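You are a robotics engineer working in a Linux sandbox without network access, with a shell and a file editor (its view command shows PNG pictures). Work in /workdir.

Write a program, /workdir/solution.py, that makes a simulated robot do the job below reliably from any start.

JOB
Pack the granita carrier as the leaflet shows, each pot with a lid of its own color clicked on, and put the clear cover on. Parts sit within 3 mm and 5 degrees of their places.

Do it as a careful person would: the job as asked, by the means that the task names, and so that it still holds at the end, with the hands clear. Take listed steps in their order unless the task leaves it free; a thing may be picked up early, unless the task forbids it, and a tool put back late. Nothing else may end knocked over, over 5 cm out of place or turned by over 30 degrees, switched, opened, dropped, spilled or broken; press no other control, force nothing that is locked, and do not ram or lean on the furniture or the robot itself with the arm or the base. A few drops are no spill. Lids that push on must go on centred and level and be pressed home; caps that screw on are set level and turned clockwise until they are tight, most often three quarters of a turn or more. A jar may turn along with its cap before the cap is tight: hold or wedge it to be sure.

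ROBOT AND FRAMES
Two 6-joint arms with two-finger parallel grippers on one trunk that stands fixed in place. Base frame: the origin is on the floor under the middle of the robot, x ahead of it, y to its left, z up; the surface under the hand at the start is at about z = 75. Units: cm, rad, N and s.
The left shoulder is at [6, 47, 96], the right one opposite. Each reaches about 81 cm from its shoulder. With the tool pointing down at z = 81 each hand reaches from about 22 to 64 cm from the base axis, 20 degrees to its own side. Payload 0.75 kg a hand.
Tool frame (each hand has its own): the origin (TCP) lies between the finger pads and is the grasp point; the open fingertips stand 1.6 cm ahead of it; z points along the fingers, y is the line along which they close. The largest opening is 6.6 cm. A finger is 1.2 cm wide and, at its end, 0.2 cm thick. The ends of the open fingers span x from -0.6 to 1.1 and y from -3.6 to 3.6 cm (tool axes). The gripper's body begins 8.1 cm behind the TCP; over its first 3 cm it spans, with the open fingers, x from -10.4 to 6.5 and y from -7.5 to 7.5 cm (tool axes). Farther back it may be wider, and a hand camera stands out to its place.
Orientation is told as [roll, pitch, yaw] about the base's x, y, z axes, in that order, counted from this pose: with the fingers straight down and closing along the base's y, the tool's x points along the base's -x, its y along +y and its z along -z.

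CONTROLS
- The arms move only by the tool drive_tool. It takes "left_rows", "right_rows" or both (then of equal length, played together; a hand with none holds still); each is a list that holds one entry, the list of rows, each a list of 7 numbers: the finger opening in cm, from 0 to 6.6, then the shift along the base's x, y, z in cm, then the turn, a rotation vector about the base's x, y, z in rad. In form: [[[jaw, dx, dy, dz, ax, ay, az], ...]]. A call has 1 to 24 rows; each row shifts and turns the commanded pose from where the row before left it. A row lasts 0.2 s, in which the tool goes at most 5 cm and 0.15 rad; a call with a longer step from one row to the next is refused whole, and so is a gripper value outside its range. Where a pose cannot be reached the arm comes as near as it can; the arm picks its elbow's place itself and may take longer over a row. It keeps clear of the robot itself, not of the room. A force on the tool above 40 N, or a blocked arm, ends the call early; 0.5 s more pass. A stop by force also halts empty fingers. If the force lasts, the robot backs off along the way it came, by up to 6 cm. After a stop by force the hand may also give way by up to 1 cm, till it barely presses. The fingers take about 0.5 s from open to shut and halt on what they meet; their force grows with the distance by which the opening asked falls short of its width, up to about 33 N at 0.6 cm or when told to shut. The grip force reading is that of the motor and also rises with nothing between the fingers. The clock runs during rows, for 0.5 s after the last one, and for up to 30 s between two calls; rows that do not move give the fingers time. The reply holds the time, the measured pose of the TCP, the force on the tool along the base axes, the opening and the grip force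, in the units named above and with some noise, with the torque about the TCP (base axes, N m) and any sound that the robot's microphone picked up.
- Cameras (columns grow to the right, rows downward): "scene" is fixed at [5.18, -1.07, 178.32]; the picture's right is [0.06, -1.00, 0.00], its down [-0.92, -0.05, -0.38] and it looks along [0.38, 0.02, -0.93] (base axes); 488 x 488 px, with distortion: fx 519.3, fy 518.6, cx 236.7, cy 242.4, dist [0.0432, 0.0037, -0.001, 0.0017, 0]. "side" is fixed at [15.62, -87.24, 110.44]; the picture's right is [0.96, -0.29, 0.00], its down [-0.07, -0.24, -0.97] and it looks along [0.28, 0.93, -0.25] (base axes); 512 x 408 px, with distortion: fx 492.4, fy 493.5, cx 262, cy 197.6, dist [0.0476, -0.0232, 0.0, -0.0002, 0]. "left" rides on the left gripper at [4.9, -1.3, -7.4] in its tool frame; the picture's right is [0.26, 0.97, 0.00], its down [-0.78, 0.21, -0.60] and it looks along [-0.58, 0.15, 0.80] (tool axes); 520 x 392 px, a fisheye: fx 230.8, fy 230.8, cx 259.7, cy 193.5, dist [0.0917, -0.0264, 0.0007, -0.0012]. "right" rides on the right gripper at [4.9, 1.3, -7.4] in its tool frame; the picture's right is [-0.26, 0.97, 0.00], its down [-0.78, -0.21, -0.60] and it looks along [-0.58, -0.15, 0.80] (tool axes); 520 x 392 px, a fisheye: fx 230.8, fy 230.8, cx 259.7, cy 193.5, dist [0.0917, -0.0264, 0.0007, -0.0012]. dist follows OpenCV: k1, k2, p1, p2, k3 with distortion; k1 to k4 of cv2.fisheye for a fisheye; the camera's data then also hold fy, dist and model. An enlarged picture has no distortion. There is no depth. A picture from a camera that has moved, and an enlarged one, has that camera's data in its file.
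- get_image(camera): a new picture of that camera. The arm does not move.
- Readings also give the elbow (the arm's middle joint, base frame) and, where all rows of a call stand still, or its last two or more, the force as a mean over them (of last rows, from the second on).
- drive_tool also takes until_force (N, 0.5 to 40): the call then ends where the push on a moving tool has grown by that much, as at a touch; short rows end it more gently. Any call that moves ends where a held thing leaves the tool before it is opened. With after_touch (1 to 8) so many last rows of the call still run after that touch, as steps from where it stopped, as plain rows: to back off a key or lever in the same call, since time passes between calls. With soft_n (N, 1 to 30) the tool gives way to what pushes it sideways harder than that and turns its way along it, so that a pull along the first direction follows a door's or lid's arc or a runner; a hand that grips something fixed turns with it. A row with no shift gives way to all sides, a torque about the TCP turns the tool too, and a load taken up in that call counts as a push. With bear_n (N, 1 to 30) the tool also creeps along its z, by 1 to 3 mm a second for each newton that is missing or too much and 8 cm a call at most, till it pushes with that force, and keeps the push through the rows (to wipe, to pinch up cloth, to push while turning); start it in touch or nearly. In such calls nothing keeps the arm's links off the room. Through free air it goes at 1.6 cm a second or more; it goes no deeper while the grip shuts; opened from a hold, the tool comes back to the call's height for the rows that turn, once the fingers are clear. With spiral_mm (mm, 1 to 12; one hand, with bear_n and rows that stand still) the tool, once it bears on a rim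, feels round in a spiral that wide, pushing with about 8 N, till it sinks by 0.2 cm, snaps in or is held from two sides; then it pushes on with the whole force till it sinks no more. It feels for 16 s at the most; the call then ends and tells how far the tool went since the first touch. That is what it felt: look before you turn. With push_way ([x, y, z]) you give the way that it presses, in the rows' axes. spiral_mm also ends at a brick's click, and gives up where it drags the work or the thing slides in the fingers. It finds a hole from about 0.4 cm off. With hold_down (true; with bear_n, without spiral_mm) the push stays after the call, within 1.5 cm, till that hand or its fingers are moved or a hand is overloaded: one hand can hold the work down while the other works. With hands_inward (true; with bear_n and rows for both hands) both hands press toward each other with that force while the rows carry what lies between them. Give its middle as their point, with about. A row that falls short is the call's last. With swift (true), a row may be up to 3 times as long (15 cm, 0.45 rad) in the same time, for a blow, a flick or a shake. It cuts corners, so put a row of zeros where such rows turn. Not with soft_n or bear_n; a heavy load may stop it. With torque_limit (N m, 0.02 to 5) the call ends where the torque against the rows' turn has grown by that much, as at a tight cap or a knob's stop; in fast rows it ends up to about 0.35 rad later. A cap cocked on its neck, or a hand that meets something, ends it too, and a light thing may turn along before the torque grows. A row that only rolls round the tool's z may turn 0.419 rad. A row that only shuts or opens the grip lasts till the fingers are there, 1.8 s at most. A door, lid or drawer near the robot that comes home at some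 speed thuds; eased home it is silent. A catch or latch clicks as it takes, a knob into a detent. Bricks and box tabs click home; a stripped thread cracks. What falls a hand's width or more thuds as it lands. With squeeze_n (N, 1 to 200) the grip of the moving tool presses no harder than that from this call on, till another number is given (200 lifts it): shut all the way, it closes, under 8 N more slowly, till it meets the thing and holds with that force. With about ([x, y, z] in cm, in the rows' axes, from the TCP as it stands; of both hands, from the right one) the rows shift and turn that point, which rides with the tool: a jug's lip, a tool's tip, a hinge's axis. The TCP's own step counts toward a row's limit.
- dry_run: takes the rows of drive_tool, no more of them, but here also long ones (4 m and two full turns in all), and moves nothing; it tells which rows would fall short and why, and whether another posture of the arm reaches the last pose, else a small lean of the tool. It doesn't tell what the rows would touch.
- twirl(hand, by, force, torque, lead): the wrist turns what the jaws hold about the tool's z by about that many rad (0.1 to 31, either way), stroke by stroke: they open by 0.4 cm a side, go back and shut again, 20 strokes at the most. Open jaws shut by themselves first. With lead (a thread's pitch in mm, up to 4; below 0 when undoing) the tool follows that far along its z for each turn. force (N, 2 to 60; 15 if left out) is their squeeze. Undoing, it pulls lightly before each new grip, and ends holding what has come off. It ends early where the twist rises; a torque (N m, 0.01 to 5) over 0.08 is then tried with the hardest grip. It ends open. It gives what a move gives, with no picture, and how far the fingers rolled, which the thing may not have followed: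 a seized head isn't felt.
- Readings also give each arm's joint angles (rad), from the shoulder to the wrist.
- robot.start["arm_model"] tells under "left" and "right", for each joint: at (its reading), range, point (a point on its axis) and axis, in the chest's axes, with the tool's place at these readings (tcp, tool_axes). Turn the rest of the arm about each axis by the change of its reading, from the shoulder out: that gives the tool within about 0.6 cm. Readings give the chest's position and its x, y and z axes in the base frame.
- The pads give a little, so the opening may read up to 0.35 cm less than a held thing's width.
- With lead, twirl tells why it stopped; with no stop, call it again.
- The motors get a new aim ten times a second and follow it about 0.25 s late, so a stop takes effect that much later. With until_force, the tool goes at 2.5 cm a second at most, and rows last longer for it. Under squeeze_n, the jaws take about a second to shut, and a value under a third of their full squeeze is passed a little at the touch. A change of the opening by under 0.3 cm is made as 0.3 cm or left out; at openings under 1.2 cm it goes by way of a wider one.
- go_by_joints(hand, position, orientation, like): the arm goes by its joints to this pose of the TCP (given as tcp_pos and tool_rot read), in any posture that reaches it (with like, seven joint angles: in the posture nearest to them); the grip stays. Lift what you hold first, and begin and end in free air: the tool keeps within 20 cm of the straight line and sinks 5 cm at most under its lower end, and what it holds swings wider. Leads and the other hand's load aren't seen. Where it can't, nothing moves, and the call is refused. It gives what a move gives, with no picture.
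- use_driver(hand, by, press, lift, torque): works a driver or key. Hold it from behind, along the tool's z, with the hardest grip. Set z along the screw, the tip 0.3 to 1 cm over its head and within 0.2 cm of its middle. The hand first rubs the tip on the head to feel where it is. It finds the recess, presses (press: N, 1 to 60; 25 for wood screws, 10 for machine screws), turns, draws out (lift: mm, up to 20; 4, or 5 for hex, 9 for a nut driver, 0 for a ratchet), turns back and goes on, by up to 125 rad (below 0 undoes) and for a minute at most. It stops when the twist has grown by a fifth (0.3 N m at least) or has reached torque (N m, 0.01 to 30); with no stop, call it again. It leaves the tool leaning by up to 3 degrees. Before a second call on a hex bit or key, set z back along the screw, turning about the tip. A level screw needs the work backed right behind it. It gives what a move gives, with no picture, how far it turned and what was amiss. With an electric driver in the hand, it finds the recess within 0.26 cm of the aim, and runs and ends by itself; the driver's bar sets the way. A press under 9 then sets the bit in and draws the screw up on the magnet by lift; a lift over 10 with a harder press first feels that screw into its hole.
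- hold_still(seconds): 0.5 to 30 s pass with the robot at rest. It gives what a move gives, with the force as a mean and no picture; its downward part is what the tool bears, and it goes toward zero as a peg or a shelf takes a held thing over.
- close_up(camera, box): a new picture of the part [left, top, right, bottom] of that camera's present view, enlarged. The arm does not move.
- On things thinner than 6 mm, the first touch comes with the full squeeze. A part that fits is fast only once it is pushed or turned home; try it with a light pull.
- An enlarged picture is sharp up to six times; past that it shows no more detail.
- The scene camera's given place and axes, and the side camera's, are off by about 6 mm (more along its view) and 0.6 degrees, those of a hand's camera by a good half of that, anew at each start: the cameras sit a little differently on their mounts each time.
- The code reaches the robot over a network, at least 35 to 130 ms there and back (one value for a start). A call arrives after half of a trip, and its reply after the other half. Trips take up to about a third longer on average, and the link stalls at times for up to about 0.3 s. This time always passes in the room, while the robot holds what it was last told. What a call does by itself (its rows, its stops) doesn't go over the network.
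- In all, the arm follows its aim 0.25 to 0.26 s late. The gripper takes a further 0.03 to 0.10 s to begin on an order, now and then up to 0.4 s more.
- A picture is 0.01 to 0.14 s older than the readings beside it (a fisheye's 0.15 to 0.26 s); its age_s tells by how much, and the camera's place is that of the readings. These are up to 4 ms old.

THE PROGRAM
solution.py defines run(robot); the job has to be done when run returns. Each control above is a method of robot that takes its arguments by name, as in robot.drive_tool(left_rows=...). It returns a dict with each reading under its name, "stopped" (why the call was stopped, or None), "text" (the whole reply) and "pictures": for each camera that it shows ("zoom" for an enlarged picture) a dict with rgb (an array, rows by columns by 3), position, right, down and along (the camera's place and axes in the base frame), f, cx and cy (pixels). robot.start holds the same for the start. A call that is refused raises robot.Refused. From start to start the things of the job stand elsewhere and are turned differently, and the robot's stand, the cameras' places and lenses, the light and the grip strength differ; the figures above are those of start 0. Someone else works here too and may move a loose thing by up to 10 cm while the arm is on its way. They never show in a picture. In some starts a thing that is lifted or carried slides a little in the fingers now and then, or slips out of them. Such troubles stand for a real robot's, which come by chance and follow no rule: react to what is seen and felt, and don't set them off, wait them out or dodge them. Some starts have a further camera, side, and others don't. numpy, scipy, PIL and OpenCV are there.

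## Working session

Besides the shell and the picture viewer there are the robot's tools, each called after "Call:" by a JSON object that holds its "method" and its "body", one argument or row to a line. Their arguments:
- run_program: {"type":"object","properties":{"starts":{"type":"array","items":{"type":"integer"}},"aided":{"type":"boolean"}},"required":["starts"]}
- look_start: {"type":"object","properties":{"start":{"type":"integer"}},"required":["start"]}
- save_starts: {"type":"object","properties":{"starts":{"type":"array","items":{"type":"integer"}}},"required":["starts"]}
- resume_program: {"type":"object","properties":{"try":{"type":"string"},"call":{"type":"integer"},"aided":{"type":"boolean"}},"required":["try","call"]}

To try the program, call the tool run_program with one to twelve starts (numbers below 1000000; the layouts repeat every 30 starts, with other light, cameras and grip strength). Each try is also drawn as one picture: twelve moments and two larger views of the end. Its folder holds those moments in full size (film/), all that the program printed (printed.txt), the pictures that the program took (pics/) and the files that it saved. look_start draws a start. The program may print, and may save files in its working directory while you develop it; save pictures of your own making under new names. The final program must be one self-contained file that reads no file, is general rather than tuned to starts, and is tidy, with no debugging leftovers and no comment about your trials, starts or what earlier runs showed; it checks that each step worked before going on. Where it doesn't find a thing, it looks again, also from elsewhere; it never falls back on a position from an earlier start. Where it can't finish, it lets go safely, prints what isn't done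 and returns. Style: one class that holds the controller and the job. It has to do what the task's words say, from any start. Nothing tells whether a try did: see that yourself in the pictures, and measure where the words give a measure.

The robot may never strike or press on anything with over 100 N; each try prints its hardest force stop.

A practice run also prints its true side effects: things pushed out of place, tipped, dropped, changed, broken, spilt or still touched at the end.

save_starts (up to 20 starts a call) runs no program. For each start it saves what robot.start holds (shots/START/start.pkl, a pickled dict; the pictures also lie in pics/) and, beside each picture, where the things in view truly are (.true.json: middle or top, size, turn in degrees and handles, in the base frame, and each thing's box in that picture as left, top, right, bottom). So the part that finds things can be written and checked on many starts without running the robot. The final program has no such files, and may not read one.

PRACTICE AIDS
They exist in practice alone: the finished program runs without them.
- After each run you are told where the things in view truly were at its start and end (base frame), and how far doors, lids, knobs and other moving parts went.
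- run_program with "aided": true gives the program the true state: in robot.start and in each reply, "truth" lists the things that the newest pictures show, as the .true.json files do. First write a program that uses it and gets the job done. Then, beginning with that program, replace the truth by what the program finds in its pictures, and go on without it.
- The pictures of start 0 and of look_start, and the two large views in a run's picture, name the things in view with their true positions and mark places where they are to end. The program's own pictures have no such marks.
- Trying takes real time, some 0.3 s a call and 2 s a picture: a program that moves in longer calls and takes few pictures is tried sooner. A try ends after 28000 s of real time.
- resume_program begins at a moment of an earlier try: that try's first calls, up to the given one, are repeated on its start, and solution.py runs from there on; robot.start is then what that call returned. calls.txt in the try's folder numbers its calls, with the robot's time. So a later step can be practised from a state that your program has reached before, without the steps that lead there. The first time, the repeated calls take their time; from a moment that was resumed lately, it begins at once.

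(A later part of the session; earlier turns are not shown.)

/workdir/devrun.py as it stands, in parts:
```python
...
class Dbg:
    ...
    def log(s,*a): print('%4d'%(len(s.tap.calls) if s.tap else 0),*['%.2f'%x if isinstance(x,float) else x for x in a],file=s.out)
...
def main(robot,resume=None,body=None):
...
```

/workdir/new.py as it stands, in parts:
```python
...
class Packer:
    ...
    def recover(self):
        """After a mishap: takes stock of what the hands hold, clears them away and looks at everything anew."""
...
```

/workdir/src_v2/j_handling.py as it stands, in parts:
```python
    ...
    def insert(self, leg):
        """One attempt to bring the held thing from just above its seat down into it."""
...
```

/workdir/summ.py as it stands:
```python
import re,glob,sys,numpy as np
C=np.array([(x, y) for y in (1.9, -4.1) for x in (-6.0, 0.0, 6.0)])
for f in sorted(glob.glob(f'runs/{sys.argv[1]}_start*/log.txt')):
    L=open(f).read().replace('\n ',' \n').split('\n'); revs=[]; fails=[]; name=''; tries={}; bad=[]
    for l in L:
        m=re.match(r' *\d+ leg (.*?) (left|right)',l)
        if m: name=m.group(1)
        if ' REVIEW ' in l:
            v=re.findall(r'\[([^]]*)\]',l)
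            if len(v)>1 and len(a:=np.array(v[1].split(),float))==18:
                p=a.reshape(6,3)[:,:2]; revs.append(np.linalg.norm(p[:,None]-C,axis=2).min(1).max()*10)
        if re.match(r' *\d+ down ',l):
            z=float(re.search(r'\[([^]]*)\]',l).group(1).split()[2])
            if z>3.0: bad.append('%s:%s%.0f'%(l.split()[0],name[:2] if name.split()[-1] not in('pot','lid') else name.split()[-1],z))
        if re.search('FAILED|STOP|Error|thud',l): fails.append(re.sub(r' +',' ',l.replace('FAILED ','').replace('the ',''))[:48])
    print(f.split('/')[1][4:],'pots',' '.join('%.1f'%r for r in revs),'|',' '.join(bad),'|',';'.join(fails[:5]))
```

Call:
{"method": "run_program", "body": {
  "starts": [153,157,158,159,160,161,162,163,164,165,166,167]
}}

```text
start 153: the program ran to its end; ended at 1349 s after 895 calls; force stops 0; side effects: none; picture: runs/053_start153/film.png
truly, at the start (base frame, cm): carrier base middle [54.4, 1.9, 77.1], turned -93.0 degrees; long divider middle [35.9, 1.1, 77.8], turned -101.0 degrees; short divider middle [32.4, 8.5, 77.8], turned -101.0 degrees; freezer pack middle [42.7, -16.5, 78.1], turned 15.0 degrees; short divider middle [29.9, -4.5, 77.8], turned -101.0 degrees; freezer pack middle [57.2, -14.9, 78.1], turned -10.0 degrees; spoon packet middle [29.5, -33.7, 77.8], turned 105.0 degrees; granita pot middle [47.7, 29.9, 77.7], turned -105.0 degrees; granita pot middle [60.6, 19.6, 77.7], turned -109.0 degrees; granita pot middle [74.7, 28.6, 77.7], turned 130.0 degrees; granita pot middle [52.9, 21.1, 77.7], turned -105.0 degrees; granita pot middle [55.7, 40.8, 77.7], turned -54.0 degrees; granita pot middle [56.3, 31.7, 77.7], turned 102.0 degrees; carrier cover middle [50.2, -29.5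, 79.3], turned 1.0 degrees; pot lid middle [47.9, 39.7, 75.8], turned -86.0 degrees; pot lid middle [29.9, 20.9, 75.8], turned 101.0 degrees
truly, at the end (base frame, cm): carrier base middle [54.4, 1.9, 77.1], turned -93.0 degrees; long divider middle [53.3, 1.9, 77.6], turned -93.0 degrees; short divider middle [53.2, -1.1, 77.6], turned -3.0 degrees; freezer pack middle [54.0, 12.1, 79.1], turned 177.0 degrees; short divider middle [53.5, 4.9, 77.6], turned -3.0 degrees; freezer pack middle [52.8, -8.2, 79.1], turned -4.0 degrees; spoon packet middle [60.4, 1.5, 78.8], turned -93.0 degrees; granita pot middle [50.4, 2.1, 78.7], turned -77.0 degrees; granita pot middle [56.4, 1.9, 78.7], turned -89.0 degrees; granita pot middle [50.6, 8.2, 78.7], turned 48.0 degrees; granita pot middle [55.9, -4.2, 78.7], turned -69.0 degrees; granita pot middle [56.6, 7.8, 78.7], turned -177.0 degrees; granita pot middle [49.9, -4.0, 78.7], turned 109.0 degrees; carrier cover middle [54.4, 1.9, 82.5], turned 87.0 degrees; pot lid middle [56.6, 7.8, 81.7], turned -77.0 degrees; pot lid middle [56.4, 1.9, 81.7], turned -169.0 degrees

start 157: the program ran to its end; ended at 1754 s after 1047 calls; force stops 0; side effects: none; picture: runs/053_start157/film.png
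truly, at the start (base frame, cm): carrier base middle [49.0, -15.4, 77.1], turned -91.0 degrees; long divider middle [36.9, -13.0, 77.8], turned -90.0 degrees; short divider middle [32.1, -6.4, 77.8], turned -90.0 degrees; freezer pack middle [27.3, -19.7, 78.1], turned 84.0 degrees; short divider middle [32.1, -19.6, 77.8], turned -90.0 degrees; freezer pack middle [54.2, -32.8, 78.1], turned -2.0 degrees; spoon packet middle [39.6, -32.6, 77.8], turned -9.0 degrees; granita pot middle [50.2, 13.7, 77.7], turned -115.0 degrees; granita pot middle [58.7, 6.9, 77.7], turned -127.0 degrees; granita pot middle [76.4, 25.3, 77.7], turned 163.0 degrees; granita pot middle [48.8, 5.4, 77.7], turned -88.0 degrees; granita pot middle [47.8, 23.8, 77.7], turned -79.0 degrees; granita pot middle [67.0, 13.1, 77.7], turned 63.0 degrees; carrier cover middle [42.7, -46.7, 79.3], turned 4.0 degrees; pot lid middle [40.5, 23.5, 75.8], turned -90.0 degrees; pot lid middle [32.8, 6.2, 75.8], turned -103.0 degrees
truly, at the end (base frame, cm): carrier base middle [48.8, -15.5, 77.1], turned -91.0 degrees; long divider middle [47.8, -15.5, 77.6], turned -91.0 degrees; short divider middle [47.8, -18.5, 77.6], turned 179.0 degrees; freezer pack middle [48.0, -5.2, 79.1], turned 179.0 degrees; short divider middle [47.8, -12.5, 77.6], turned 179.0 degrees; freezer pack middle [47.7, -25.8, 79.1], turned 0.0 degrees; spoon packet middle [54.8, -15.7, 78.8], turned 89.0 degrees; granita pot middle [50.9, -9.6, 78.7], turned -148.0 degrees; granita pot middle [44.7, -21.5, 78.7], turned 154.0 degrees; granita pot middle [44.9, -9.5, 78.7], turned -98.0 degrees; granita pot middle [50.6, -21.5, 78.7], turned -175.0 degrees; granita pot middle [44.8, -15.4, 78.7], turned 140.0 degrees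; granita pot middle [50.8, -15.6, 78.7], turned 12.0 degrees; carrier cover middle [48.9, -15.6, 82.5], turned 89.0 degrees; pot lid middle [50.9, -9.6, 81.7], turned -122.0 degrees; pot lid middle [44.7, -21.5, 81.7], turned 147.0 degrees

start 158: the program ran to its end; ended at 1424 s after 892 calls; force stops 0; side effects: none; picture: runs/053_start158/film.png
truly, at the start (base frame, cm): carrier base middle [52.2, 2.2, 77.1], turned -93.0 degrees; long divider middle [39.4, -0.8, 77.8], turned -90.0 degrees; short divider middle [34.6, 5.8, 77.8], turned -90.0 degrees; freezer pack middle [34.2, -18.1, 78.1], turned 173.0 degrees; short divider middle [34.6, -7.4, 77.8], turned -90.0 degrees; freezer pack middle [56.6, -15.2, 78.1], turned -13.0 degrees; spoon packet middle [28.7, -30.5, 77.8], turned -95.0 degrees; granita pot middle [64.5, 43.9, 77.7], turned -135.0 degrees; granita pot middle [60.0, 21.2, 77.7], turned -86.0 degrees; granita pot middle [68.3, 31.2, 77.7], turned -10.0 degrees; granita pot middle [50.9, 20.1, 77.7], turned -92.0 degrees; granita pot middle [56.0, 42.6, 77.7], turned -90.0 degrees; granita pot middle [48.0, 31.9, 77.7], turned 84.0 degrees; carrier cover middle [52.2, -30.5, 79.3], turned -4.0 degrees; pot lid middle [41.0, 35.6, 75.8], turned -92.0 degrees; pot lid middle [31.7, 19.7, 75.8], turned -77.0 degrees
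truly, at the end (base frame, cm): carrier base middle [52.2, 2.2, 77.1], turned -93.0 degrees; long divider middle [51.1, 2.3, 77.6], turned -93.0 degrees; short divider middle [51.0, -0.7, 77.6], turned 177.0 degrees; freezer pack middle [51.8, 12.5, 79.1], turned -2.0 degrees; short divider middle [51.3, 5.2, 77.6], turned -3.0 degrees; freezer pack middle [50.6, -7.8, 79.1], turned -3.0 degrees; spoon packet middle [58.3, 1.9, 78.8], turned 87.0 degrees; granita pot middle [54.4, 8.2, 78.7], turned -179.0 degrees; granita pot middle [54.0, 2.2, 78.7], turned -81.0 degrees; granita pot middle [48.5, 8.5, 78.7], turned -81.0 degrees; granita pot middle [53.8, -3.7, 78.7], turned -66.0 degrees; granita pot middle [48.1, 2.5, 78.7], turned -94.0 degrees; granita pot middle [47.8, -3.5, 78.7], turned 100.0 degrees; carrier cover middle [52.3, 2.3, 82.5], turned 87.0 degrees; pot lid middle [48.1, 2.5, 81.7], turned -55.0 degrees; pot lid middle [54.0, 2.2, 81.7], turned -12.0 degrees

start 159: the program ran to its end; ended at 1674 s after 1032 calls; force stops 0; side effects: none; picture: runs/053_start159/film.png
truly, at the start (base frame, cm): carrier base middle [53.9, -14.9, 77.1], turned -99.0 degrees; long divider middle [36.3, -14.8, 77.8], turned -91.0 degrees; short divider middle [31.7, -8.1, 77.8], turned -91.0 degrees; freezer pack middle [38.6, -33.7, 78.1], turned 5.0 degrees; short divider middle [31.4, -21.3, 77.8], turned -91.0 degrees; freezer pack middle [53.8, -33.9, 78.1], turned 4.0 degrees; spoon packet middle [27.3, -39.2, 77.8], turned 92.0 degrees; granita pot middle [49.1, 20.0, 77.7], turned 156.0 degrees; granita pot middle [57.9, 8.5, 77.7], turned -176.0 degrees; granita pot middle [57.2, 18.1, 77.7], turned -96.0 degrees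; granita pot middle [49.6, 5.1, 77.7], turned -37.0 degrees; granita pot middle [56.7, 25.1, 77.7], turned -87.0 degrees; granita pot middle [65.1, 22.8, 77.7], turned -54.0 degrees; carrier cover middle [47.6, -46.3, 79.3], turned -6.0 degrees; pot lid middle [41.0, 22.4, 75.8], turned -92.0 degrees; pot lid middle [33.3, 4.1, 75.8], turned -94.0 degrees
truly, at the end (base frame, cm): carrier base middle [53.9, -14.9, 77.1], turned -99.0 degrees; long divider middle [52.8, -14.7, 77.6], turned -99.0 degrees; short divider middle [52.4, -17.7, 77.6], turned 172.0 degrees; freezer pack middle [54.5, -4.5, 79.1], turned 171.0 degrees; short divider middle [53.3, -11.7, 77.6], turned 171.0 degrees; freezer pack middle [51.4, -24.8, 79.1], turned -9.0 degrees; spoon packet middle [59.9, -15.8, 78.8], turned 81.0 degrees; granita pot middle [49.9, -14.3, 78.7], turned 147.0 degrees; granita pot middle [49.0, -20.3, 78.7], turned 71.0 degrees; granita pot middle [50.8, -8.4, 78.7], turned -114.0 degrees; granita pot middle [54.9, -21.1, 78.7], turned -106.0 degrees; granita pot middle [56.8, -9.1, 78.7], turned -136.0 degrees; granita pot middle [55.8, -15.2, 78.7], turned -113.0 degrees; carrier cover middle [54.0, -14.8, 82.5], turned 81.0 degrees; pot lid middle [49.9, -14.3, 81.7], turned -142.0 degrees; pot lid middle [55.8, -15.2, 81.7], turned -98.0 degrees

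start 160: the program ran to its end; ended at 1513 s after 955 calls; force stops 0; side effects: none; picture: runs/053_start160/film.png
truly, at the start (base frame, cm): carrier base middle [52.7, -13.8, 77.1], turned -82.0 degrees; long divider middle [38.3, -14.3, 77.8], turned -89.0 degrees; short divider middle [33.4, -7.7, 77.8], turned -89.0 degrees; freezer pack middle [41.9, -33.2, 78.1], turned 3.0 degrees; short divider middle [33.6, -20.9, 77.8], turned -89.0 degrees; freezer pack middle [54.7, -31.9, 78.1], turned -15.0 degrees; spoon packet middle [29.0, -39.5, 77.8], turned -78.0 degrees; granita pot middle [42.3, 6.9, 77.7], turned 30.0 degrees; granita pot middle [61.9, 4.9, 77.7], turned -77.0 degrees; granita pot middle [71.5, 11.4, 77.7], turned 96.0 degrees; granita pot middle [50.6, 5.7, 77.7], turned -73.0 degrees; granita pot middle [68.5, 27.4, 77.7], turned 130.0 degrees; granita pot middle [60.9, 16.1, 77.7], turned 92.0 degrees; carrier cover middle [49.1, -46.2, 79.3], turned 1.0 degrees; pot lid middle [42.9, 25.7, 75.8], turned 111.0 degrees; pot lid middle [34.5, 3.7, 75.8], turned -91.0 degrees
truly, at the end (base frame, cm): carrier base middle [52.7, -13.8, 77.1], turned -82.0 degrees; long divider middle [51.6, -13.9, 77.6], turned -82.0 degrees; short divider middle [52.0, -16.8, 77.6], turned -172.0 degrees; freezer pack middle [53.1, -24.0, 79.1], turned 7.0 degrees; short divider middle [51.3, -10.9, 77.6], turned -172.0 degrees; freezer pack middle [50.4, -3.7, 79.1], turned 8.0 degrees; spoon packet middle [58.7, -13.0, 78.8], turned -82.0 degrees; granita pot middle [48.8, -14.2, 78.7], turned -61.0 degrees; granita pot middle [54.6, -13.7, 78.7], turned 91.0 degrees; granita pot middle [47.9, -8.4, 78.7], turned 33.0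 degrees; granita pot middle [55.3, -19.6, 78.7], turned -136.0 degrees; granita pot middle [53.8, -7.6, 78.7], turned 137.0 degrees; granita pot middle [49.4, -20.3, 78.7], turned -40.0 degrees; carrier cover middle [52.8, -13.8, 82.5], turned 97.0 degrees; pot lid middle [53.8, -7.6, 81.7], turned 119.0 degrees; pot lid middle [49.4, -20.3, 81.7], turned 166.0 degrees

start 161: the program ran to its end; ended at 1301 s after 849 calls; force stops 0; side effects: none; picture: runs/053_start161/film.png
truly, at the start (base frame, cm): carrier base middle [51.8, -2.0, 77.1], turned -96.0 degrees; long divider middle [36.8, -1.8, 77.8], turned -89.0 degrees; short divider middle [31.9, 4.7, 77.8], turned -89.0 degrees; freezer pack middle [40.7, -23.5, 78.1], turned 15.0 degrees; short divider middle [32.1, -8.5, 77.8], turned -89.0 degrees; freezer pack middle [58.9, -22.8, 78.1], turned 21.0 degrees; spoon packet middle [29.2, -39.0, 77.8], turned 87.0 degrees; granita pot middle [50.4, 27.8, 77.7], turned -103.0 degrees; granita pot middle [59.8, 17.6, 77.7], turned -115.0 degrees; granita pot middle [57.7, 37.9, 77.7], turned 44.0 degrees; granita pot middle [51.2, 16.5, 77.7], turned -77.0 degrees; granita pot middle [49.9, 34.5, 77.7], turned -2.0 degrees; granita pot middle [62.2, 28.9, 77.7], turned -104.0 degrees; carrier cover middle [45.7, -37.1, 79.3], turned -2.0 degrees; pot lid middle [43.2, 38.9, 75.8], turned -90.0 degrees; pot lid middle [31.7, 16.5, 75.8], turned -79.0 degrees
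truly, at the end (base frame, cm): carrier base middle [51.8, -2.0, 77.1], turned -96.0 degrees; long divider middle [50.7, -1.9, 77.6], turned -96.0 degrees; short divider middle [50.5, -4.8, 77.6], turned 174.0 degrees; freezer pack middle [51.9, 8.2, 79.1], turned 175.0 degrees; short divider middle [51.1, 1.0, 77.6], turned -6.0 degrees; freezer pack middle [49.8, -12.0, 79.1], turned -6.0 degrees; spoon packet middle [57.8, -2.7, 78.8], turned 84.0 degrees; granita pot middle [54.2, 3.8, 78.7], turned -114.0 degrees; granita pot middle [53.7, -2.2, 78.7], turned -90.0 degrees; granita pot middle [53.1, -8.2, 78.7], turned 79.0 degrees; granita pot middle [48.3, 4.5, 78.7], turned -111.0 degrees; granita pot middle [47.7, -1.6, 78.7], turned 24.0 degrees; granita pot middle [47.0, -7.5, 78.7], turned -94.0 degrees; carrier cover middle [51.9, -1.9, 82.5], turned -96.0 degrees; pot lid middle [47.7, -1.6, 81.7], turned -65.0 degrees; pot lid middle [53.7, -2.2, 81.7], turned -13.0 degrees

start 162: the program ran to its end; ended at 1688 s after 1065 calls; force stops 0; side effects: none; picture: runs/053_start162/film.png
truly, at the start (base frame, cm): carrier base middle [56.5, -3.8, 77.1], turned -86.0 degrees; long divider middle [37.6, -5.4, 77.8], turned -90.0 degrees; short divider middle [32.8, 1.2, 77.8], turned -90.0 degrees; freezer pack middle [48.8, -21.9, 78.1], turned -155.0 degrees; short divider middle [32.7, -12.0, 77.8], turned -90.0 degrees; freezer pack middle [66.2, -22.1, 78.1], turned -24.0 degrees; spoon packet middle [34.7, -36.7, 77.8], turned 109.0 degrees; granita pot middle [53.3, 25.2, 77.7], turned -113.0 degrees; granita pot middle [65.2, 14.7, 77.7], turned 24.0 degrees; granita pot middle [66.6, 39.5, 77.7], turned -120.0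 degrees; granita pot middle [56.5, 15.6, 77.7], turned -99.0 degrees; granita pot middle [57.7, 35.9, 77.7], turned -110.0 degrees; granita pot middle [73.9, 27.6, 77.7], turned -169.0 degrees; carrier cover middle [51.7, -36.1, 79.3], turned 0.0 degrees; pot lid middle [49.6, 34.9, 75.8], turned -73.0 degrees; pot lid middle [34.9, 14.5, 75.8], turned -95.0 degrees
truly, at the end (base frame, cm): carrier base middle [56.5, -3.8, 77.1], turned -86.0 degrees; long divider middle [55.4, -3.9, 77.6], turned -86.0 degrees; short divider middle [55.7, -6.9, 77.6], turned -176.0 degrees; freezer pack middle [56.3, -14.0, 79.1], turned -176.0 degrees; short divider middle [55.3, -0.9, 77.6], turned -176.0 degrees; freezer pack middle [54.9, 6.2, 79.1], turned -176.0 degrees; spoon packet middle [62.6, -3.5, 78.8], turned -86.0 degrees; granita pot middle [58.0, 2.3, 78.7], turned -83.0 degrees; granita pot middle [52.8, -10.1, 78.7], turned 28.0 degrees; granita pot middle [52.0, 1.9, 78.7], turned -165.0 degrees; granita pot middle [58.8, -9.7, 78.7], turned -59.0 degrees; granita pot middle [52.5, -4.1, 78.7], turned -85.0 degrees; granita pot middle [58.4, -3.7, 78.7], turned 155.0 degrees; carrier cover middle [56.6, -3.7, 82.5], turned 94.0 degrees; pot lid middle [52.5, -4.1, 81.7], turned -38.0 degrees; pot lid middle [52.8, -10.1, 81.7], turned -101.0 degrees

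start 163: the program ran to its end; ended at 1404 s after 919 calls; force stops 0; side effects: none; picture: runs/053_start163/film.png
truly, at the start (base frame, cm): carrier base middle [51.3, -3.9, 77.1], turned -94.0 degrees; long divider middle [36.7, -2.2, 77.8], turned -90.0 degrees; short divider middle [31.8, 4.4, 77.8], turned -90.0 degrees; freezer pack middle [36.0, -25.8, 78.1], turned 62.0 degrees; short divider middle [31.9, -8.8, 77.8], turned -90.0 degrees; freezer pack middle [59.9, -24.5, 78.1], turned 175.0 degrees; spoon packet middle [33.5, -40.6, 77.8], turned -82.0 degrees; granita pot middle [50.7, 26.9, 77.7], turned 87.0 degrees; granita pot middle [60.1, 28.8, 77.7], turned 127.0 degrees; granita pot middle [63.3, 38.9, 77.7], turned 11.0 degrees; granita pot middle [53.2, 15.4, 77.7], turned -79.0 degrees; granita pot middle [54.1, 39.8, 77.7], turned -118.0 degrees; granita pot middle [61.0, 16.4, 77.7], turned 57.0 degrees; carrier cover middle [55.4, -37.1, 79.3], turned 3.0 degrees; pot lid middle [39.2, 37.6, 75.8], turned 30.0 degrees; pot lid middle [31.8, 17.2, 75.8], turned 82.0 degrees
truly, at the end (base frame, cm): carrier base middle [51.3, -3.9, 77.1], turned -94.0 degrees; long divider middle [50.2, -3.9, 77.6], turned -94.0 degrees; short divider middle [50.1, -6.8, 77.6], turned 176.0 degrees; freezer pack middle [49.6, -14.0, 79.1], turned -4.0 degrees; short divider middle [50.5, -0.9, 77.6], turned -4.0 degrees; freezer pack middle [50.9, 6.3, 79.1], turned 176.0 degrees; spoon packet middle [57.4, -4.5, 78.8], turned -94.0 degrees; granita pot middle [53.6, 2.0, 78.7], turned -28.0 degrees; granita pot middle [53.2, -4.0, 78.7], turned 61.0 degrees; granita pot middle [52.8, -10.1, 78.7], turned 37.0 degrees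; granita pot middle [47.7, 2.3, 78.7], turned -162.0 degrees; granita pot middle [47.3, -3.7, 78.7], turned 158.0 degrees; granita pot middle [46.8, -9.6, 78.7], turned 4.0 degrees; carrier cover middle [51.5, -3.8, 82.5], turned 86.0 degrees; pot lid middle [47.3, -3.7, 81.7], turned -83.0 degrees; pot lid middle [46.8, -9.6, 81.7], turned -11.0 degrees

start 164: the program ran to its end; ended at 1495 s after 970 calls; force stops 0; side effects: none; picture: runs/053_start164/film.png
truly, at the start (base frame, cm): carrier base middle [51.0, -3.0, 77.1], turned -90.0 degrees; long divider middle [36.7, -6.3, 77.8], turned -90.0 degrees; short divider middle [31.9, 0.3, 77.8], turned -90.0 degrees; freezer pack middle [27.4, -20.9, 78.1], turned 91.0 degrees; short divider middle [31.9, -12.9, 77.8], turned -90.0 degrees; freezer pack middle [55.0, -19.1, 78.1], turned 180.0 degrees; spoon packet middle [28.7, -35.7, 77.8], turned 59.0 degrees; granita pot middle [48.5, 21.5, 77.7], turned -94.0 degrees; granita pot middle [58.2, 15.5, 77.7], turned -107.0 degrees; granita pot middle [71.4, 21.5, 77.7], turned -35.0 degrees; granita pot middle [49.7, 14.2, 77.7], turned -111.0 degrees; granita pot middle [54.8, 37.6, 77.7], turned -100.0 degrees; granita pot middle [51.7, 28.8, 77.7], turned -68.0 degrees; carrier cover middle [48.6, -31.9, 79.3], turned 3.0 degrees; pot lid middle [67.8, 31.2, 75.8], turned -159.0 degrees; pot lid middle [36.9, 11.9, 75.8], turned -106.0 degrees
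truly, at the end (base frame, cm): carrier base middle [51.0, -3.0, 77.1], turned -90.0 degrees; long divider middle [49.9, -3.0, 77.6], turned -90.0 degrees; short divider middle [49.9, -6.0, 77.6], turned 180.0 degrees; freezer pack middle [49.9, 7.1, 79.1], turned 180.0 degrees; short divider middle [49.9, 0.0, 77.6], turned 0.0 degrees; freezer pack middle [50.0, -13.2, 79.1], turned -180.0 degrees; spoon packet middle [57.1, -3.0, 78.8], turned -90.0 degrees; granita pot middle [52.9, 3.0, 78.7], turned 176.0 degrees; granita pot middle [52.9, -3.0, 78.7], turned -75.0 degrees; granita pot middle [46.9, 2.9, 78.7], turned -26.0 degrees; granita pot middle [53.0, -8.9, 78.7], turned -132.0 degrees; granita pot middle [47.0, -3.0, 78.7], turned -170.0 degrees; granita pot middle [46.9, -9.1, 78.7], turned -152.0 degrees; carrier cover middle [50.9, -3.1, 82.5], turned 90.0 degrees; pot lid middle [47.0, -3.0, 81.7], turned 151.0 degrees; pot lid middle [46.9, -9.1, 81.7], turned 153.0 degrees

start 165: the program ran to its end; ended at 1672 s after 1037 calls; force stops 0; side effects: none; picture: runs/053_start165/film.png
truly, at the start (base frame, cm): carrier base middle [53.9, -5.4, 77.1], turned -94.0 degrees; long divider middle [37.3, -4.7, 77.8], turned -99.0 degrees; short divider middle [33.7, 2.6, 77.8], turned -99.0 degrees; freezer pack middle [43.1, -23.0, 78.1], turned -3.0 degrees; short divider middle [31.5, -10.5, 77.8], turned -99.0 degrees; freezer pack middle [58.4, -22.1, 78.1], turned 3.0 degrees; spoon packet middle [29.6, -32.0, 77.8], turned -109.0 degrees; granita pot middle [70.4, 31.5, 77.7], turned -17.0 degrees; granita pot middle [60.5, 18.4, 77.7], turned -172.0 degrees; granita pot middle [60.9, 32.2, 77.7], turned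 -141.0 degrees; granita pot middle [53.2, 12.1, 77.7], turned -84.0 degrees; granita pot middle [40.6, 24.0, 77.7], turned -50.0 degrees; granita pot middle [58.0, 25.0, 77.7], turned -90.0 degrees; carrier cover middle [48.0, -36.5, 79.3], turned 168.0 degrees; pot lid middle [39.1, 40.2, 75.8], turned 0.0 degrees; pot lid middle [32.6, 18.5, 75.8], turned 10.0 degrees
truly, at the end (base frame, cm): carrier base middle [53.9, -5.4, 77.1], turned -94.0 degrees; long divider middle [52.8, -5.3, 77.6], turned -95.0 degrees; short divider middle [52.6, -8.3, 77.6], turned 175.0 degrees; freezer pack middle [53.8, 4.7, 79.1], turned -4.0 degrees; short divider middle [53.0, -2.4, 77.6], turned -4.0 degrees; freezer pack middle [52.2, -15.6, 79.1], turned -5.0 degrees; spoon packet middle [59.9, -5.9, 78.8], turned 86.0 degrees; granita pot middle [49.8, -5.1, 78.7], turned -33.0 degrees; granita pot middle [49.3, -11.2, 78.7], turned -166.0 degrees; granita pot middle [50.4, 0.9, 78.7], turned -104.0 degrees; granita pot middle [55.4, -11.6, 78.7], turned -61.0 degrees; granita pot middle [56.2, 0.3, 78.7], turned -58.0 degrees; granita pot middle [55.9, -5.5, 78.7], turned -48.0 degrees; carrier cover middle [53.9, -5.4, 82.5], turned 85.0 degrees; pot lid middle [49.8, -5.1, 81.7], turned 46.0 degrees; pot lid middle [55.9, -5.5, 81.7], turned 4.0 degrees

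start 166: the program ran to its end; ended at 1760 s after 1106 calls; force stops 0; side effects: none; picture: runs/053_start166/film.png
truly, at the start (base frame, cm): carrier base middle [57.9, -8.9, 77.1], turned -89.0 degrees; long divider middle [42.9, -8.5, 77.8], turned -91.0 degrees; short divider middle [38.2, -1.8, 77.8], turned -91.0 degrees; freezer pack middle [37.9, -26.7, 78.1], turned -25.0 degrees; short divider middle [37.9, -15.0, 77.8], turned -91.0 degrees; freezer pack middle [62.2, -28.2, 78.1], turned 4.0 degrees; spoon packet middle [35.3, -38.3, 77.8], turned -97.0 degrees; granita pot middle [54.5, 21.9, 77.7], turned 117.0 degrees; granita pot middle [60.9, 9.6, 77.7], turned -136.0 degrees; granita pot middle [70.2, 31.9, 77.7], turned -36.0 degrees; granita pot middle [69.3, 19.7, 77.7], turned -179.0 degrees; granita pot middle [59.9, 30.1, 77.7], turned -102.0 degrees; granita pot middle [52.9, 8.9, 77.7], turned -75.0 degrees; carrier cover middle [51.8, -41.6, 79.3], turned -4.0 degrees; pot lid middle [51.8, 34.6, 75.8], turned -67.0 degrees; pot lid middle [37.7, 11.6, 75.8], turned -94.0 degrees
truly, at the end (base frame, cm): carrier base middle [57.9, -8.9, 77.1], turned -89.0 degrees; long divider middle [56.8, -8.9, 77.6], turned -89.0 degrees; short divider middle [56.9, -11.9, 77.6], turned -179.0 degrees; freezer pack middle [56.8, 1.3, 79.1], turned 1.0 degrees; short divider middle [56.8, -5.9, 77.6], turned -179.0 degrees; freezer pack middle [57.2, -19.0, 79.1], turned 1.0 degrees; spoon packet middle [64.0, -8.8, 78.8], turned -89.0 degrees; granita pot middle [59.6, -2.9, 78.7], turned 119.0 degrees; granita pot middle [59.7, -8.8, 78.7], turned 96.0 degrees; granita pot middle [60.0, -15.0, 78.7], turned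 166.0 degrees; granita pot middle [53.6, -2.9, 78.7], turned 104.0 degrees; granita pot middle [53.8, -8.9, 78.7], turned -53.0 degrees; granita pot middle [53.9, -15.0, 78.7], turned 146.0 degrees; carrier cover middle [58.0, -8.8, 82.5], turned 91.0 degrees; pot lid middle [59.6, -2.9, 81.7], turned -145.0 degrees; pot lid middle [53.9, -15.0, 81.7], turned -84.0 degrees

start 167: the program ran to its end; ended at 1339 s after 858 calls; force stops 0; side effects: none; picture: runs/053_start167/film.png
truly, at the start (base frame, cm): carrier base middle [51.9, -0.6, 77.1], turned -94.0 degrees; long divider middle [36.3, -8.7, 77.8], turned -90.0 degrees; short divider middle [31.6, -2.1, 77.8], turned -90.0 degrees; freezer pack middle [27.3, -21.6, 78.1], turned -91.0 degrees; short divider middle [31.5, -15.3, 77.8], turned -90.0 degrees; freezer pack middle [68.0, -22.5, 78.1], turned 19.0 degrees; spoon packet middle [32.8, -38.3, 77.8], turned 126.0 degrees; granita pot middle [48.4, 24.9, 77.7], turned -38.0 degrees; granita pot middle [59.6, 17.7, 77.7], turned -93.0 degrees; granita pot middle [59.9, 37.6, 77.7], turned -144.0 degrees; granita pot middle [45.5, 17.0, 77.7], turned -90.0 degrees; granita pot middle [49.1, 37.3, 77.7], turned -30.0 degrees; granita pot middle [75.5, 32.2, 77.7], turned 7.0 degrees; carrier cover middle [53.4, -36.5, 79.3], turned -4.0 degrees; pot lid middle [62.8, 25.7, 75.8], turned 0.0 degrees; pot lid middle [33.3, 15.5, 75.8], turned -147.0 degrees
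truly, at the end (base frame, cm): carrier base middle [51.9, -0.6, 77.1], turned -94.0 degrees; long divider middle [50.8, -0.5, 77.6], turned -94.0 degrees; short divider middle [50.6, -3.4, 77.6], turned 176.0 degrees; freezer pack middle [50.3, -10.7, 79.1], turned 176.0 degrees; short divider middle [51.0, 2.5, 77.6], turned -4.0 degrees; freezer pack middle [51.6, 9.7, 79.1], turned 176.0 degrees; spoon packet middle [57.9, -1.0, 78.8], turned -94.0 degrees; granita pot middle [54.2, 5.3, 78.7], turned -41.0 degrees; granita pot middle [53.9, -0.8, 78.7], turned -66.0 degrees; granita pot middle [53.3, -6.6, 78.7], turned -107.0 degrees; granita pot middle [48.2, 5.5, 78.7], turned -122.0 degrees; granita pot middle [47.8, -0.2, 78.7], turned -14.0 degrees; granita pot middle [47.3, -6.4, 78.7], turned -45.0 degrees; carrier cover middle [51.9, -0.6, 82.5], turned 86.0 degrees; pot lid middle [54.2, 5.3, 81.7], turned -42.0 degrees; pot lid middle [53.9, -0.8, 81.7], turned -69.0 degrees
```

```bash
cd /workdir && python3 summ.py 053 2>&1 | cut -c1-220 | head -70; grep -E "seek|leg .*pot|gripped|FAILED" runs/053_start153/log.txt | cut -c1-160 | tail -n 42 | head -40
```

```text
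start153 pots 1.0 1.3 |  | 
start157 pots 1.9 1.4 | 210:sh16 | 301 STOP stopped in row 6 (right hand): held thi;302 freezer pack has slipped out 
start158 pots 1.9 1.3 |  | 379 green pot is not where it was 
start159 pots 1.6 1.6 |  | 
start160 pots 0.7 1.5 |  | 
start161 pots 1.1 1.6 |  | 
start162 pots 1.6 1.0 |  | 457 red pot is not where it was ;473 STOP stopped in row 6 (left hand): held thin;474 red pot has slipped out ;598 STOP stopped in row 6 (left hand): held thin;598 SOUND heard: thud 
start163 pots 1.2 3.5 1.1 |  | 
start164 pots 4.4 2.1 1.3 |  | 428 STOP stopped in row 6 (left hand): held thin;429 red pot has slipped out 
start165 pots 3.1 1.4 |  | 382 green pot is not where it was 
start166 pots 1.7 1.4 |  | 
start167 pots 1.1 1.4 | 763:lid4 | 
  70 seek freezer pack False 0.81 [ 42.83 -16.38] 15.52
  71 seek cover False 0.94 [ 50.4  -29.28] 1.61
  72 seek spoon packet False 0.95 [ 29.76 -33.68] 106.29
  73 seek red pot False 0.81 [60.34 19.89] 0.00
  74 seek green pot False 0.88 [74.3  29.13] 0.00
  75 seek yellow pot False 0.89 [47.27 30.15] 0.00
  76 seek red pot False 0.88 [55.86 31.95] 0.80
  77 seek green pot False 0.84 [52.57 21.37] 0.80
  78 seek yellow pot False 0.82 [55.19 41.06] 0.00
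  79 seek red lid False 0.94 [29.63 20.92] 0.80
  80 seek green lid False 0.97 [37.21 40.71] -0.00
  81 seek yellow lid False 0.97 [47.43 39.88] -0.00
  82 seek red lid False 0.94 [29.58 30.38] 0.00
  83 seek green lid False 0.97 [39.94 21.91] 0.80
  84 seek yellow lid False 0.97 [39.32 29.97] -0.00
  93 gripped [ 0.11 -0.07  0.01] 0.28
 139 gripped [ 0.02 -0.01  0.01] 0.28
 182 gripped [-0.05 -0.03 -0.04] 0.28
 236 gripped [-0.05  0.06 -0.1 ] 1.74
 275 gripped [ 0.01  0.14 -0.12] 1.73
 299 gripped [ 0.06 -0.   -0.03] 1.73
 345 gripped [-0.14 -0.03  0.11] 1.48
 401 leg green pot left 45.00 10.96 [55.95 -3.86 76.  ]
 410 gripped [-0.1   0.07 -0.09] 4.55
 426 leg red pot left 30.00 5.57 [56.21  2.14 76.  ]
 435 gripped [-0.1  -0.03  0.  ] 4.55
 456 leg red pot left 30.00 5.82 [49.96 -3.6  76.  ]
 465 gripped [ 0.02 -0.03 -0.15] 4.55
 482 leg yellow pot left 30.00 8.60 [56.47  8.13 76.  ]
 491 gripped [-0.02  0.03 -0.07] 4.58
 507 leg yellow pot left 22.50 4.93 [50.21  2.39 76.  ]
 516 gripped [-0.01  0.05 -0.06] 4.49
 532 leg green pot left 37.50 11.28 [50.47  8.38 76.  ]
 541 gripped [ 0.1   0.04 -0.11] 4.54
 572 gripped [-0.06 -0.08 -0.07] 5.29
 620 gripped [-0.12 -0.17  0.04] 5.26
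 664 gripped [-0.01 -0.01  0.03] 5.27
 715 gripped [-0.06 -0.11  0.01] 5.26
 731 gripped [ 0.06 -0.15  0.  ] 5.27
 781 gripped [ 0.07 -0.12 -0.22] 5.26
```

```bash
cd /workdir && grep -n go_by runs/052_start153/calls.txt | tail -n 12; ls runs/053_start153/states | tr '\n' ' '; cat > solution.py <<'E'
import sys; sys.path.insert(0,'/workdir')
import devrun
def body(G,P,D):
    for arm in P.arms:
        arm.aim=G['forward'](arm.shoulder,arm.q); arm.parked=False; arm.fix=G['np'].eye(4); arm.tool.T=arm.reckoned
    P.recover(); P.run()
def run(robot): devrun.main(robot,resume='/workdir/runs/053_start153/states/0532.pkl',body=body)
E
```

```text
6:6 14.6 s go_by_joints
47:47 81.3 s go_by_joints
63:63 140.8 s go_by_joints
128:128 246.1 s go_by_joints
220:220 365.9 s go_by_joints
286:286 466.1 s go_by_joints
332:332 528.9 s go_by_joints
395:395 629.0 s go_by_joints
538:538 836.3 s go_by_joints
561:561 879.2 s go_by_joints
597:597 940.3 s go_by_joints
621:621 982.2 s go_by_joints
0000.pkl 0084.pkl 0127.pkl 0130.pkl 0173.pkl 0222.pkl 0225.pkl 0266.pkl 0287.pkl 0332.pkl 0335.pkl 0398.pkl 0401.pkl 0426.pkl 0456.pkl 0482.pkl 0507.pkl 0532.pkl 0560.pkl 0563.pkl 0607.pkl 0653.pkl 0702.pkl 0720.pkl 0769.pkl 0811.pkl 0854.pkl 0857.pkl 0892.pkl 
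```

Call:
{"method": "resume_program", "body": {
  "try": "runs/052_start153",
  "call": 621
}}

```text
start 153: the program ran to its end; ended at 1542 s after 402 calls; force stops 0; side effects: none; picture: runs/054_start153/film.png
truly, at the start (base frame, cm): carrier base middle [54.4, 1.9, 77.1], turned -93.0 degrees; long divider middle [35.9, 1.1, 77.8], turned -101.0 degrees; short divider middle [32.4, 8.5, 77.8], turned -101.0 degrees; freezer pack middle [42.7, -16.5, 78.1], turned 15.0 degrees; short divider middle [29.9, -4.5, 77.8], turned -101.0 degrees; freezer pack middle [57.2, -14.9, 78.1], turned -10.0 degrees; spoon packet middle [29.5, -33.7, 77.8], turned 105.0 degrees; granita pot middle [47.7, 29.9, 77.7], turned -105.0 degrees; granita pot middle [60.6, 19.6, 77.7], turned -109.0 degrees; granita pot middle [74.7, 28.6, 77.7], turned 130.0 degrees; granita pot middle [52.9, 21.1, 77.7], turned -105.0 degrees; granita pot middle [55.7, 40.8, 77.7], turned -54.0 degrees; granita pot middle [56.3, 31.7, 77.7], turned 102.0 degrees; carrier cover middle [50.2, -29.5, 79.3], turned 1.0 degrees; pot lid middle [47.9, 39.7, 75.8], turned -86.0 degrees; pot lid middle [29.9, 20.9, 75.8], turned 101.0 degrees
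truly, at the end (base frame, cm): carrier base middle [49.7, 2.9, 77.1], turned -84.0 degrees; long divider middle [48.6, 2.8, 77.6], turned -84.0 degrees; short divider middle [49.0, -0.2, 77.6], turned 6.0 degrees; freezer pack middle [47.7, 12.9, 79.1], turned -174.0 degrees; short divider middle [48.3, 5.8, 77.6], turned 6.0 degrees; freezer pack middle [49.8, -7.4, 79.1], turned 6.0 degrees; spoon packet middle [55.8, 3.5, 78.8], turned -84.0 degrees; granita pot middle [45.5, 2.6, 78.7], turned -68.0 degrees; granita pot middle [51.5, 3.2, 78.7], turned -82.0 degrees; granita pot middle [45.0, 8.5, 78.7], turned -4.0 degrees; granita pot middle [52.2, -2.9, 78.7], turned -57.0 degrees; granita pot middle [51.0, 9.0, 78.7], turned -68.0 degrees; granita pot middle [46.2, -3.4, 78.7], turned 120.0 degrees; carrier cover middle [49.8, 3.0, 82.5], turned 96.0 degrees; pot lid middle [51.0, 9.0, 81.7], turned -69.0 degrees; pot lid middle [51.5, 3.2, 81.7], turned -173.0 degrees
```

```bash
cd /workdir && grep -vE "nudge" runs/054_start153/log.txt | cut -c1-200 | head -40; python3 summ.py 054 | cut -c1-300
```

```text
   8 seek carrier False 0.66 [49.61  3.17] -83.55
   9 seek rack False 0.94 [35.57  1.42] -100.20
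  10 seek leaflet False 1.00 [68.9  -1.62] -88.13
  11 seek cover False 0.93 [ 50.4  -29.28] 1.61
  12 seek green pot False 0.82 [80.22 29.23] -0.00
  13 seek red lid False 0.96 [29.63 20.93] 0.80
  14 seek green lid False 0.97 [37.21 40.7 ] -0.00
  15 seek yellow lid False 0.96 [47.42 39.89] -0.00
  16 seek red lid False 0.93 [29.58 30.39] 0.00
  17 seek green lid False 0.96 [39.94 21.93] 0.00
  18 seek yellow lid False 0.93 [39.31 29.96] -0.00
  18 PACK step 4 call 550 t 37
  18 leg green pot left 56.00 81.87 [51.2 22.8 75. ]
  21   obs [1] share [1.] n [48] fix [ 0.06 -0.12 -2.07  0.01  0.25 -0.  ] pot [-0.95  1.98 -0.   -0.   -0.    0.  ] w 6.58
  23   obs [2] share [0.98] n [48] fix [ 0.05 -0.02 -1.7  -0.01  0.34 -0.  ] pot [-0.75  0.4  -0.    0.   -0.    0.  ] w 6.58
  29 gripped [-0.39  0.08 -0.11] 4.42
  33 slide [-0.5   0.16  0.41  0.64 -0.04 -0.  ] [8.75]
  33   obs [3] share [0.93] n [40] fix [ 0.  0.  0.  0. -0.  0.] pot [ 0.06  0.08  0.04  0.1  -0.15 -0.  ] w 4.42
  42 PACK step 4 call 574 t 72
  42 leg green pot left 15.00 5.51 [44.87  8.68 76.  ]
  44   obs [4] share [0.97] n [39] fix [ 0.1   0.18 -0.23  0.01  0.03  0.  ] pot [ 3.18 -0.57 -0.    0.    0.   -0.  ] w 6.60
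  46   obs [5] share [0.98] n [44] fix [ 0.01  0.02 -0.42 -0.04  0.07  0.  ] pot [ 0.44 -0.04  0.    0.    0.   -0.  ] w 6.60
  51 gripped [ 0.04  0.03 -0.01] 4.54
  55 slide [ 0.9  -0.32  0.19 -0.17 -0.47  0.  ] [7.61]
  55   obs [6, 7] share [0.9  0.87] n [ 47 407] fix [ 0.46 -0.18 -0.31 -0.23  0.1  -0.11] pot [ 0.06 -0.02  0.31  0.07 -0.38  0.  ] carri [-0.01 -0.24  0.    0.   -0.    0.09] w 4.54
  64 down [ 0.02  0.52  2.13  0.29 -0.17  0.15] [ 0.8 -1.2  4.5]
  66 PACK step 4 call 598 t 95
  69   show [8]
  69 REVIEW [0.88 0.78 0.73 1.   0.76 0.72 1.  ] [ 5.9   2.26  1.   -0.    2.18  1.    6.07 -3.74  1.   -5.78  2.22  1.    0.02 -3.97  1.   -6.18 -4.05  1.  ]
  69 PACK step 5 call 601 t 98
  69 leg green lid left 37.50 6.94 [52.53 -2.43 80.85]
  71   obs [9] share [0.97] n [33] fix [-0.05 -0.08  0.57 -0.03 -0.02  0.  ] lid [ 0.79  1.27 -0.    0.    0.   -0.  ] w 6.60
  73   obs [10] share [1.] n [42] fix [ 0.03  0.    0.84 -0.01  0.03  0.  ] lid [-0.44 -0.05 -0.    0.   -0.   -0.  ] w 6.60
  78 gripped [-0.01 -0.09  0.05] 5.26
  83 slide [ 0.1  -0.2  -0.47  0.01  0.09 -0.  ] [7.19]
  83   obs [11, 12] share [0.86 0.97 0.85] n [ 37 264  28] fix [ 0.87 -0.44 -0.74 -0.18  0.18  0.18] lid [-0.21 -0.01  0.12  0.1   0.23 -0.  ] carri [ 0.02 -0.18  0.    0.    0.    0.01] pot [ 0.    0
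  86 slide [ 0.02 -0.01 -0.04 -0.17  0.03 -0.  ] [7.59]
  86   obs [13, 14] share [0.89 0.95 0.81] n [ 40 258  26] fix [ 0.93 -0.55 -0.87 -0.16  0.33  0.21] lid [-0.17  0.01  0.08  0.02  0.14 -0.  ] carri [ 0.01 -0.2   0.    0.    0.    0.02] pot [ 0.06  0
  89 aligned [ 0.09  0.31  9.46  0.51  0.3  -0.18]
  94 down [-0.52  0.38  0.76  0.42  0.18 -0.38] [ 4.5 -7.1  1.3]
start153 pots 3.9 1.4 |  | 
```

View /workdir/runs/054_start153/film.png

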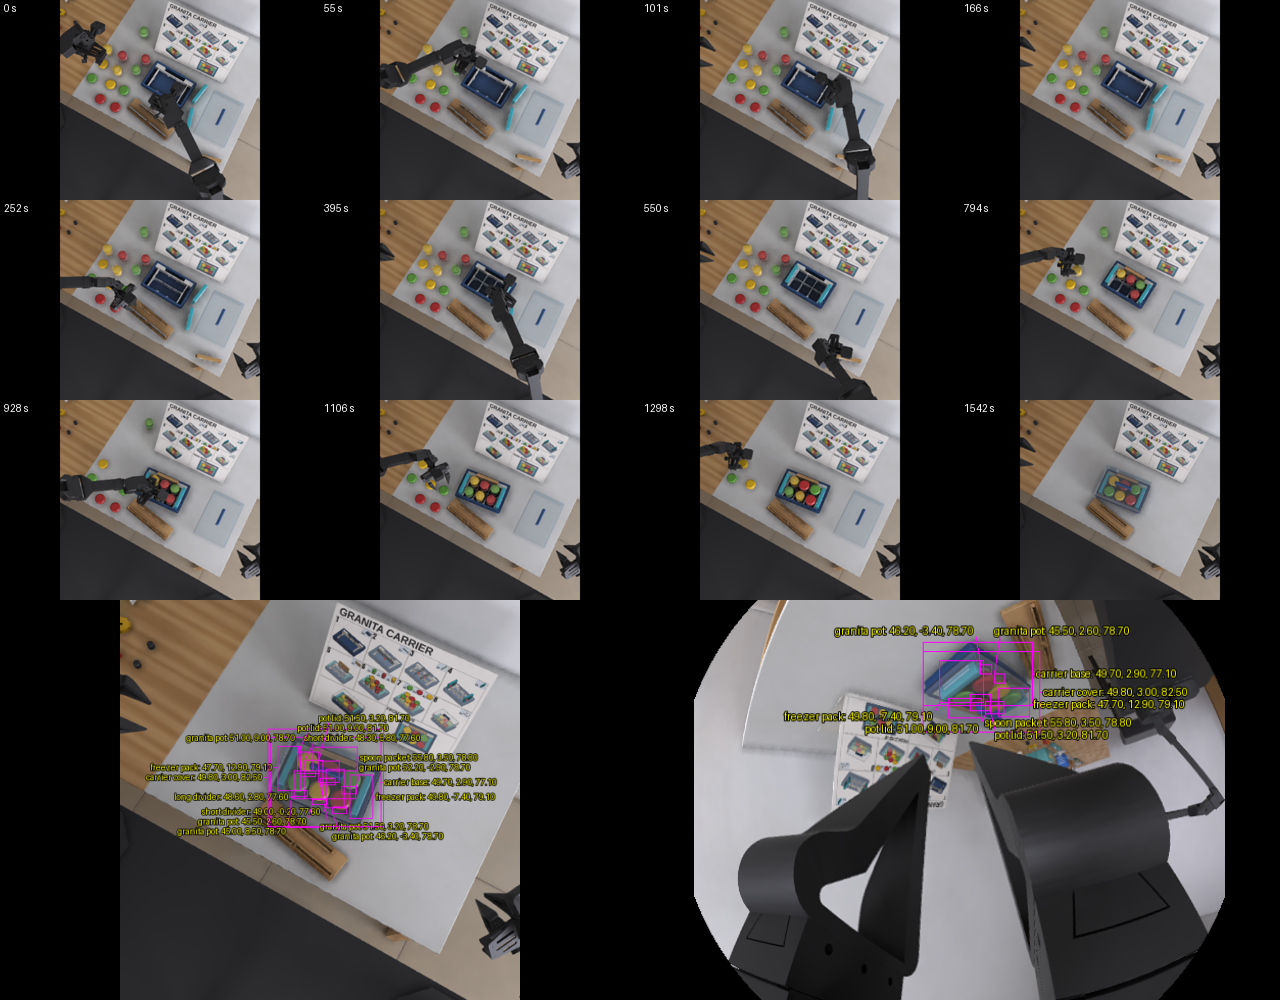

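```bash
cd /workdir && cat > t71.py <<'E'
import glob,re,numpy as np,collections
out=collections.defaultdict(list); n=0
for f in sorted(glob.glob('runs/0[345]*_start*/log.txt')):
    t=open(f).read()
    if 'sighting' not in t: continue
    n+=1
    head,_,rest=t.partition('PACK step 0 call')[2].partition('PACK step 0 call')
    first=collections.defaultdict(list)
    pat=r'seek ([a-z ]+) (False|True) ([\d.]+) \[\s*(\S+)\s+(\S+)\s*\] (\S+)'
    for m in re.finditer(pat,head): first[m[1]].append((float(m[4]),float(m[5]),float(m[6])))
    if 'slipped' in rest: rest=rest[:rest.index('slipped')]
    for m in re.finditer(pat,rest):
        p=np.array([float(m[4]),float(m[5])])
        if not p.any() or not first[m[1]]: continue
        q=min(first[m[1]],key=lambda q:np.hypot(*(p-q[:2])))
        d=np.hypot(*(p-q[:2]))
        if d>1.5: out[m[1].split()[-1]].append((round(d,1),round((float(m[6])-q[2]+90)%180-90))); first[m[1]].append((*p,float(m[6])))
print(n,'runs')
for k,v in out.items(): print(k,len(v),sorted(v) if k not in('pot','lid') else sorted(x[0] for x in v))
E
python3 t71.py | sed 's/np.float64//g' | cut -c1-700; cat off.py | head -30
```

```text
120 runs
carrier 16 [((1.6), -1), ((1.6), 0), ((1.6), 2), ((1.8), 1), ((2.1), 1), ((2.2), 0), ((2.4), 0), ((2.5), -1), ((2.8), -7), ((3.1), -2), ((5.2), 0), ((5.4), 0), ((6.0), 1), ((6.3), -4), ((6.8), 1), ((10.2), -14)]
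pot 28 [(1.5), (1.6), (1.7), (1.9), (2.0), (3.1), (3.2), (3.3), (4.0), (4.5), (5.0), (5.5), (5.6), (5.6), (5.9), (6.1), (6.7), (7.0), (7.6), (7.8), (8.0), (10.5), (16.0), (16.7), (17.8), (22.4), (27.2), (31.8)]
cover 1 [((1.7), -4)]
lid 8 [(1.5), (1.6), (1.6), (4.1), (6.5), (6.6), (9.1), (9.2)]
pack 1 [((22.6), 81)]
"""offline: load a saved state"""
import os,sys,glob,pickle,time
import devrun, numpy as np
src=''.join(open(f).read() for f in sorted(glob.glob('/workdir/src/*.py'))); G={'__name__':'program'}; exec(compile(src,'all.py','exec'),G); open('/workdir/all.py','w').write(src); globals().update({k:v for k,v in G.items() if k[0]!='_'})
np.set_printoptions(precision=2,suppress=True,linewidth=200)
def load(run,call):
    st,lenses=pickle.load(open('/workdir/runs/%s/states/%04d.pkl'%(run,call),'rb')); return devrun.restore(G,st,lenses)
import json
def pic(run,call,camera):
    f=glob.glob('/workdir/runs/%s/pics/%03d_*.json'%(run,call))[0]; p=json.load(open(f)); p['rgb']=cv2.imread(f[:-4]+'png')[:,:,::-1].copy()
    v=make_view(p,camera); v.tint=camera.tint; return v
class Drawer(devrun.Dbg):
    def __init__(s): s.G=G; s.n=0; os.makedirs('dbg',exist_ok=True)
def sheet(ims,cols):
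    h=max(i.shape[0] for i in ims); w=max(i.shape[1] for i in ims); W=np.zeros(((len(ims)+cols-1)//cols*h,cols*w,3),np.uint8)
    for k,i in enumerate(ims): W[k//cols*h:k//cols*h+i.shape[0],k%cols*w:k%cols*w+i.shape[1]]=i
    cv2.imwrite('/workdir/pics/m.png',W)
def drawn(view,things,targets,scale=1):
    D=Drawer(); return cv2.imread('dbg/%03d.jpg'%D.draw(view,things,targets,'',scale))
```

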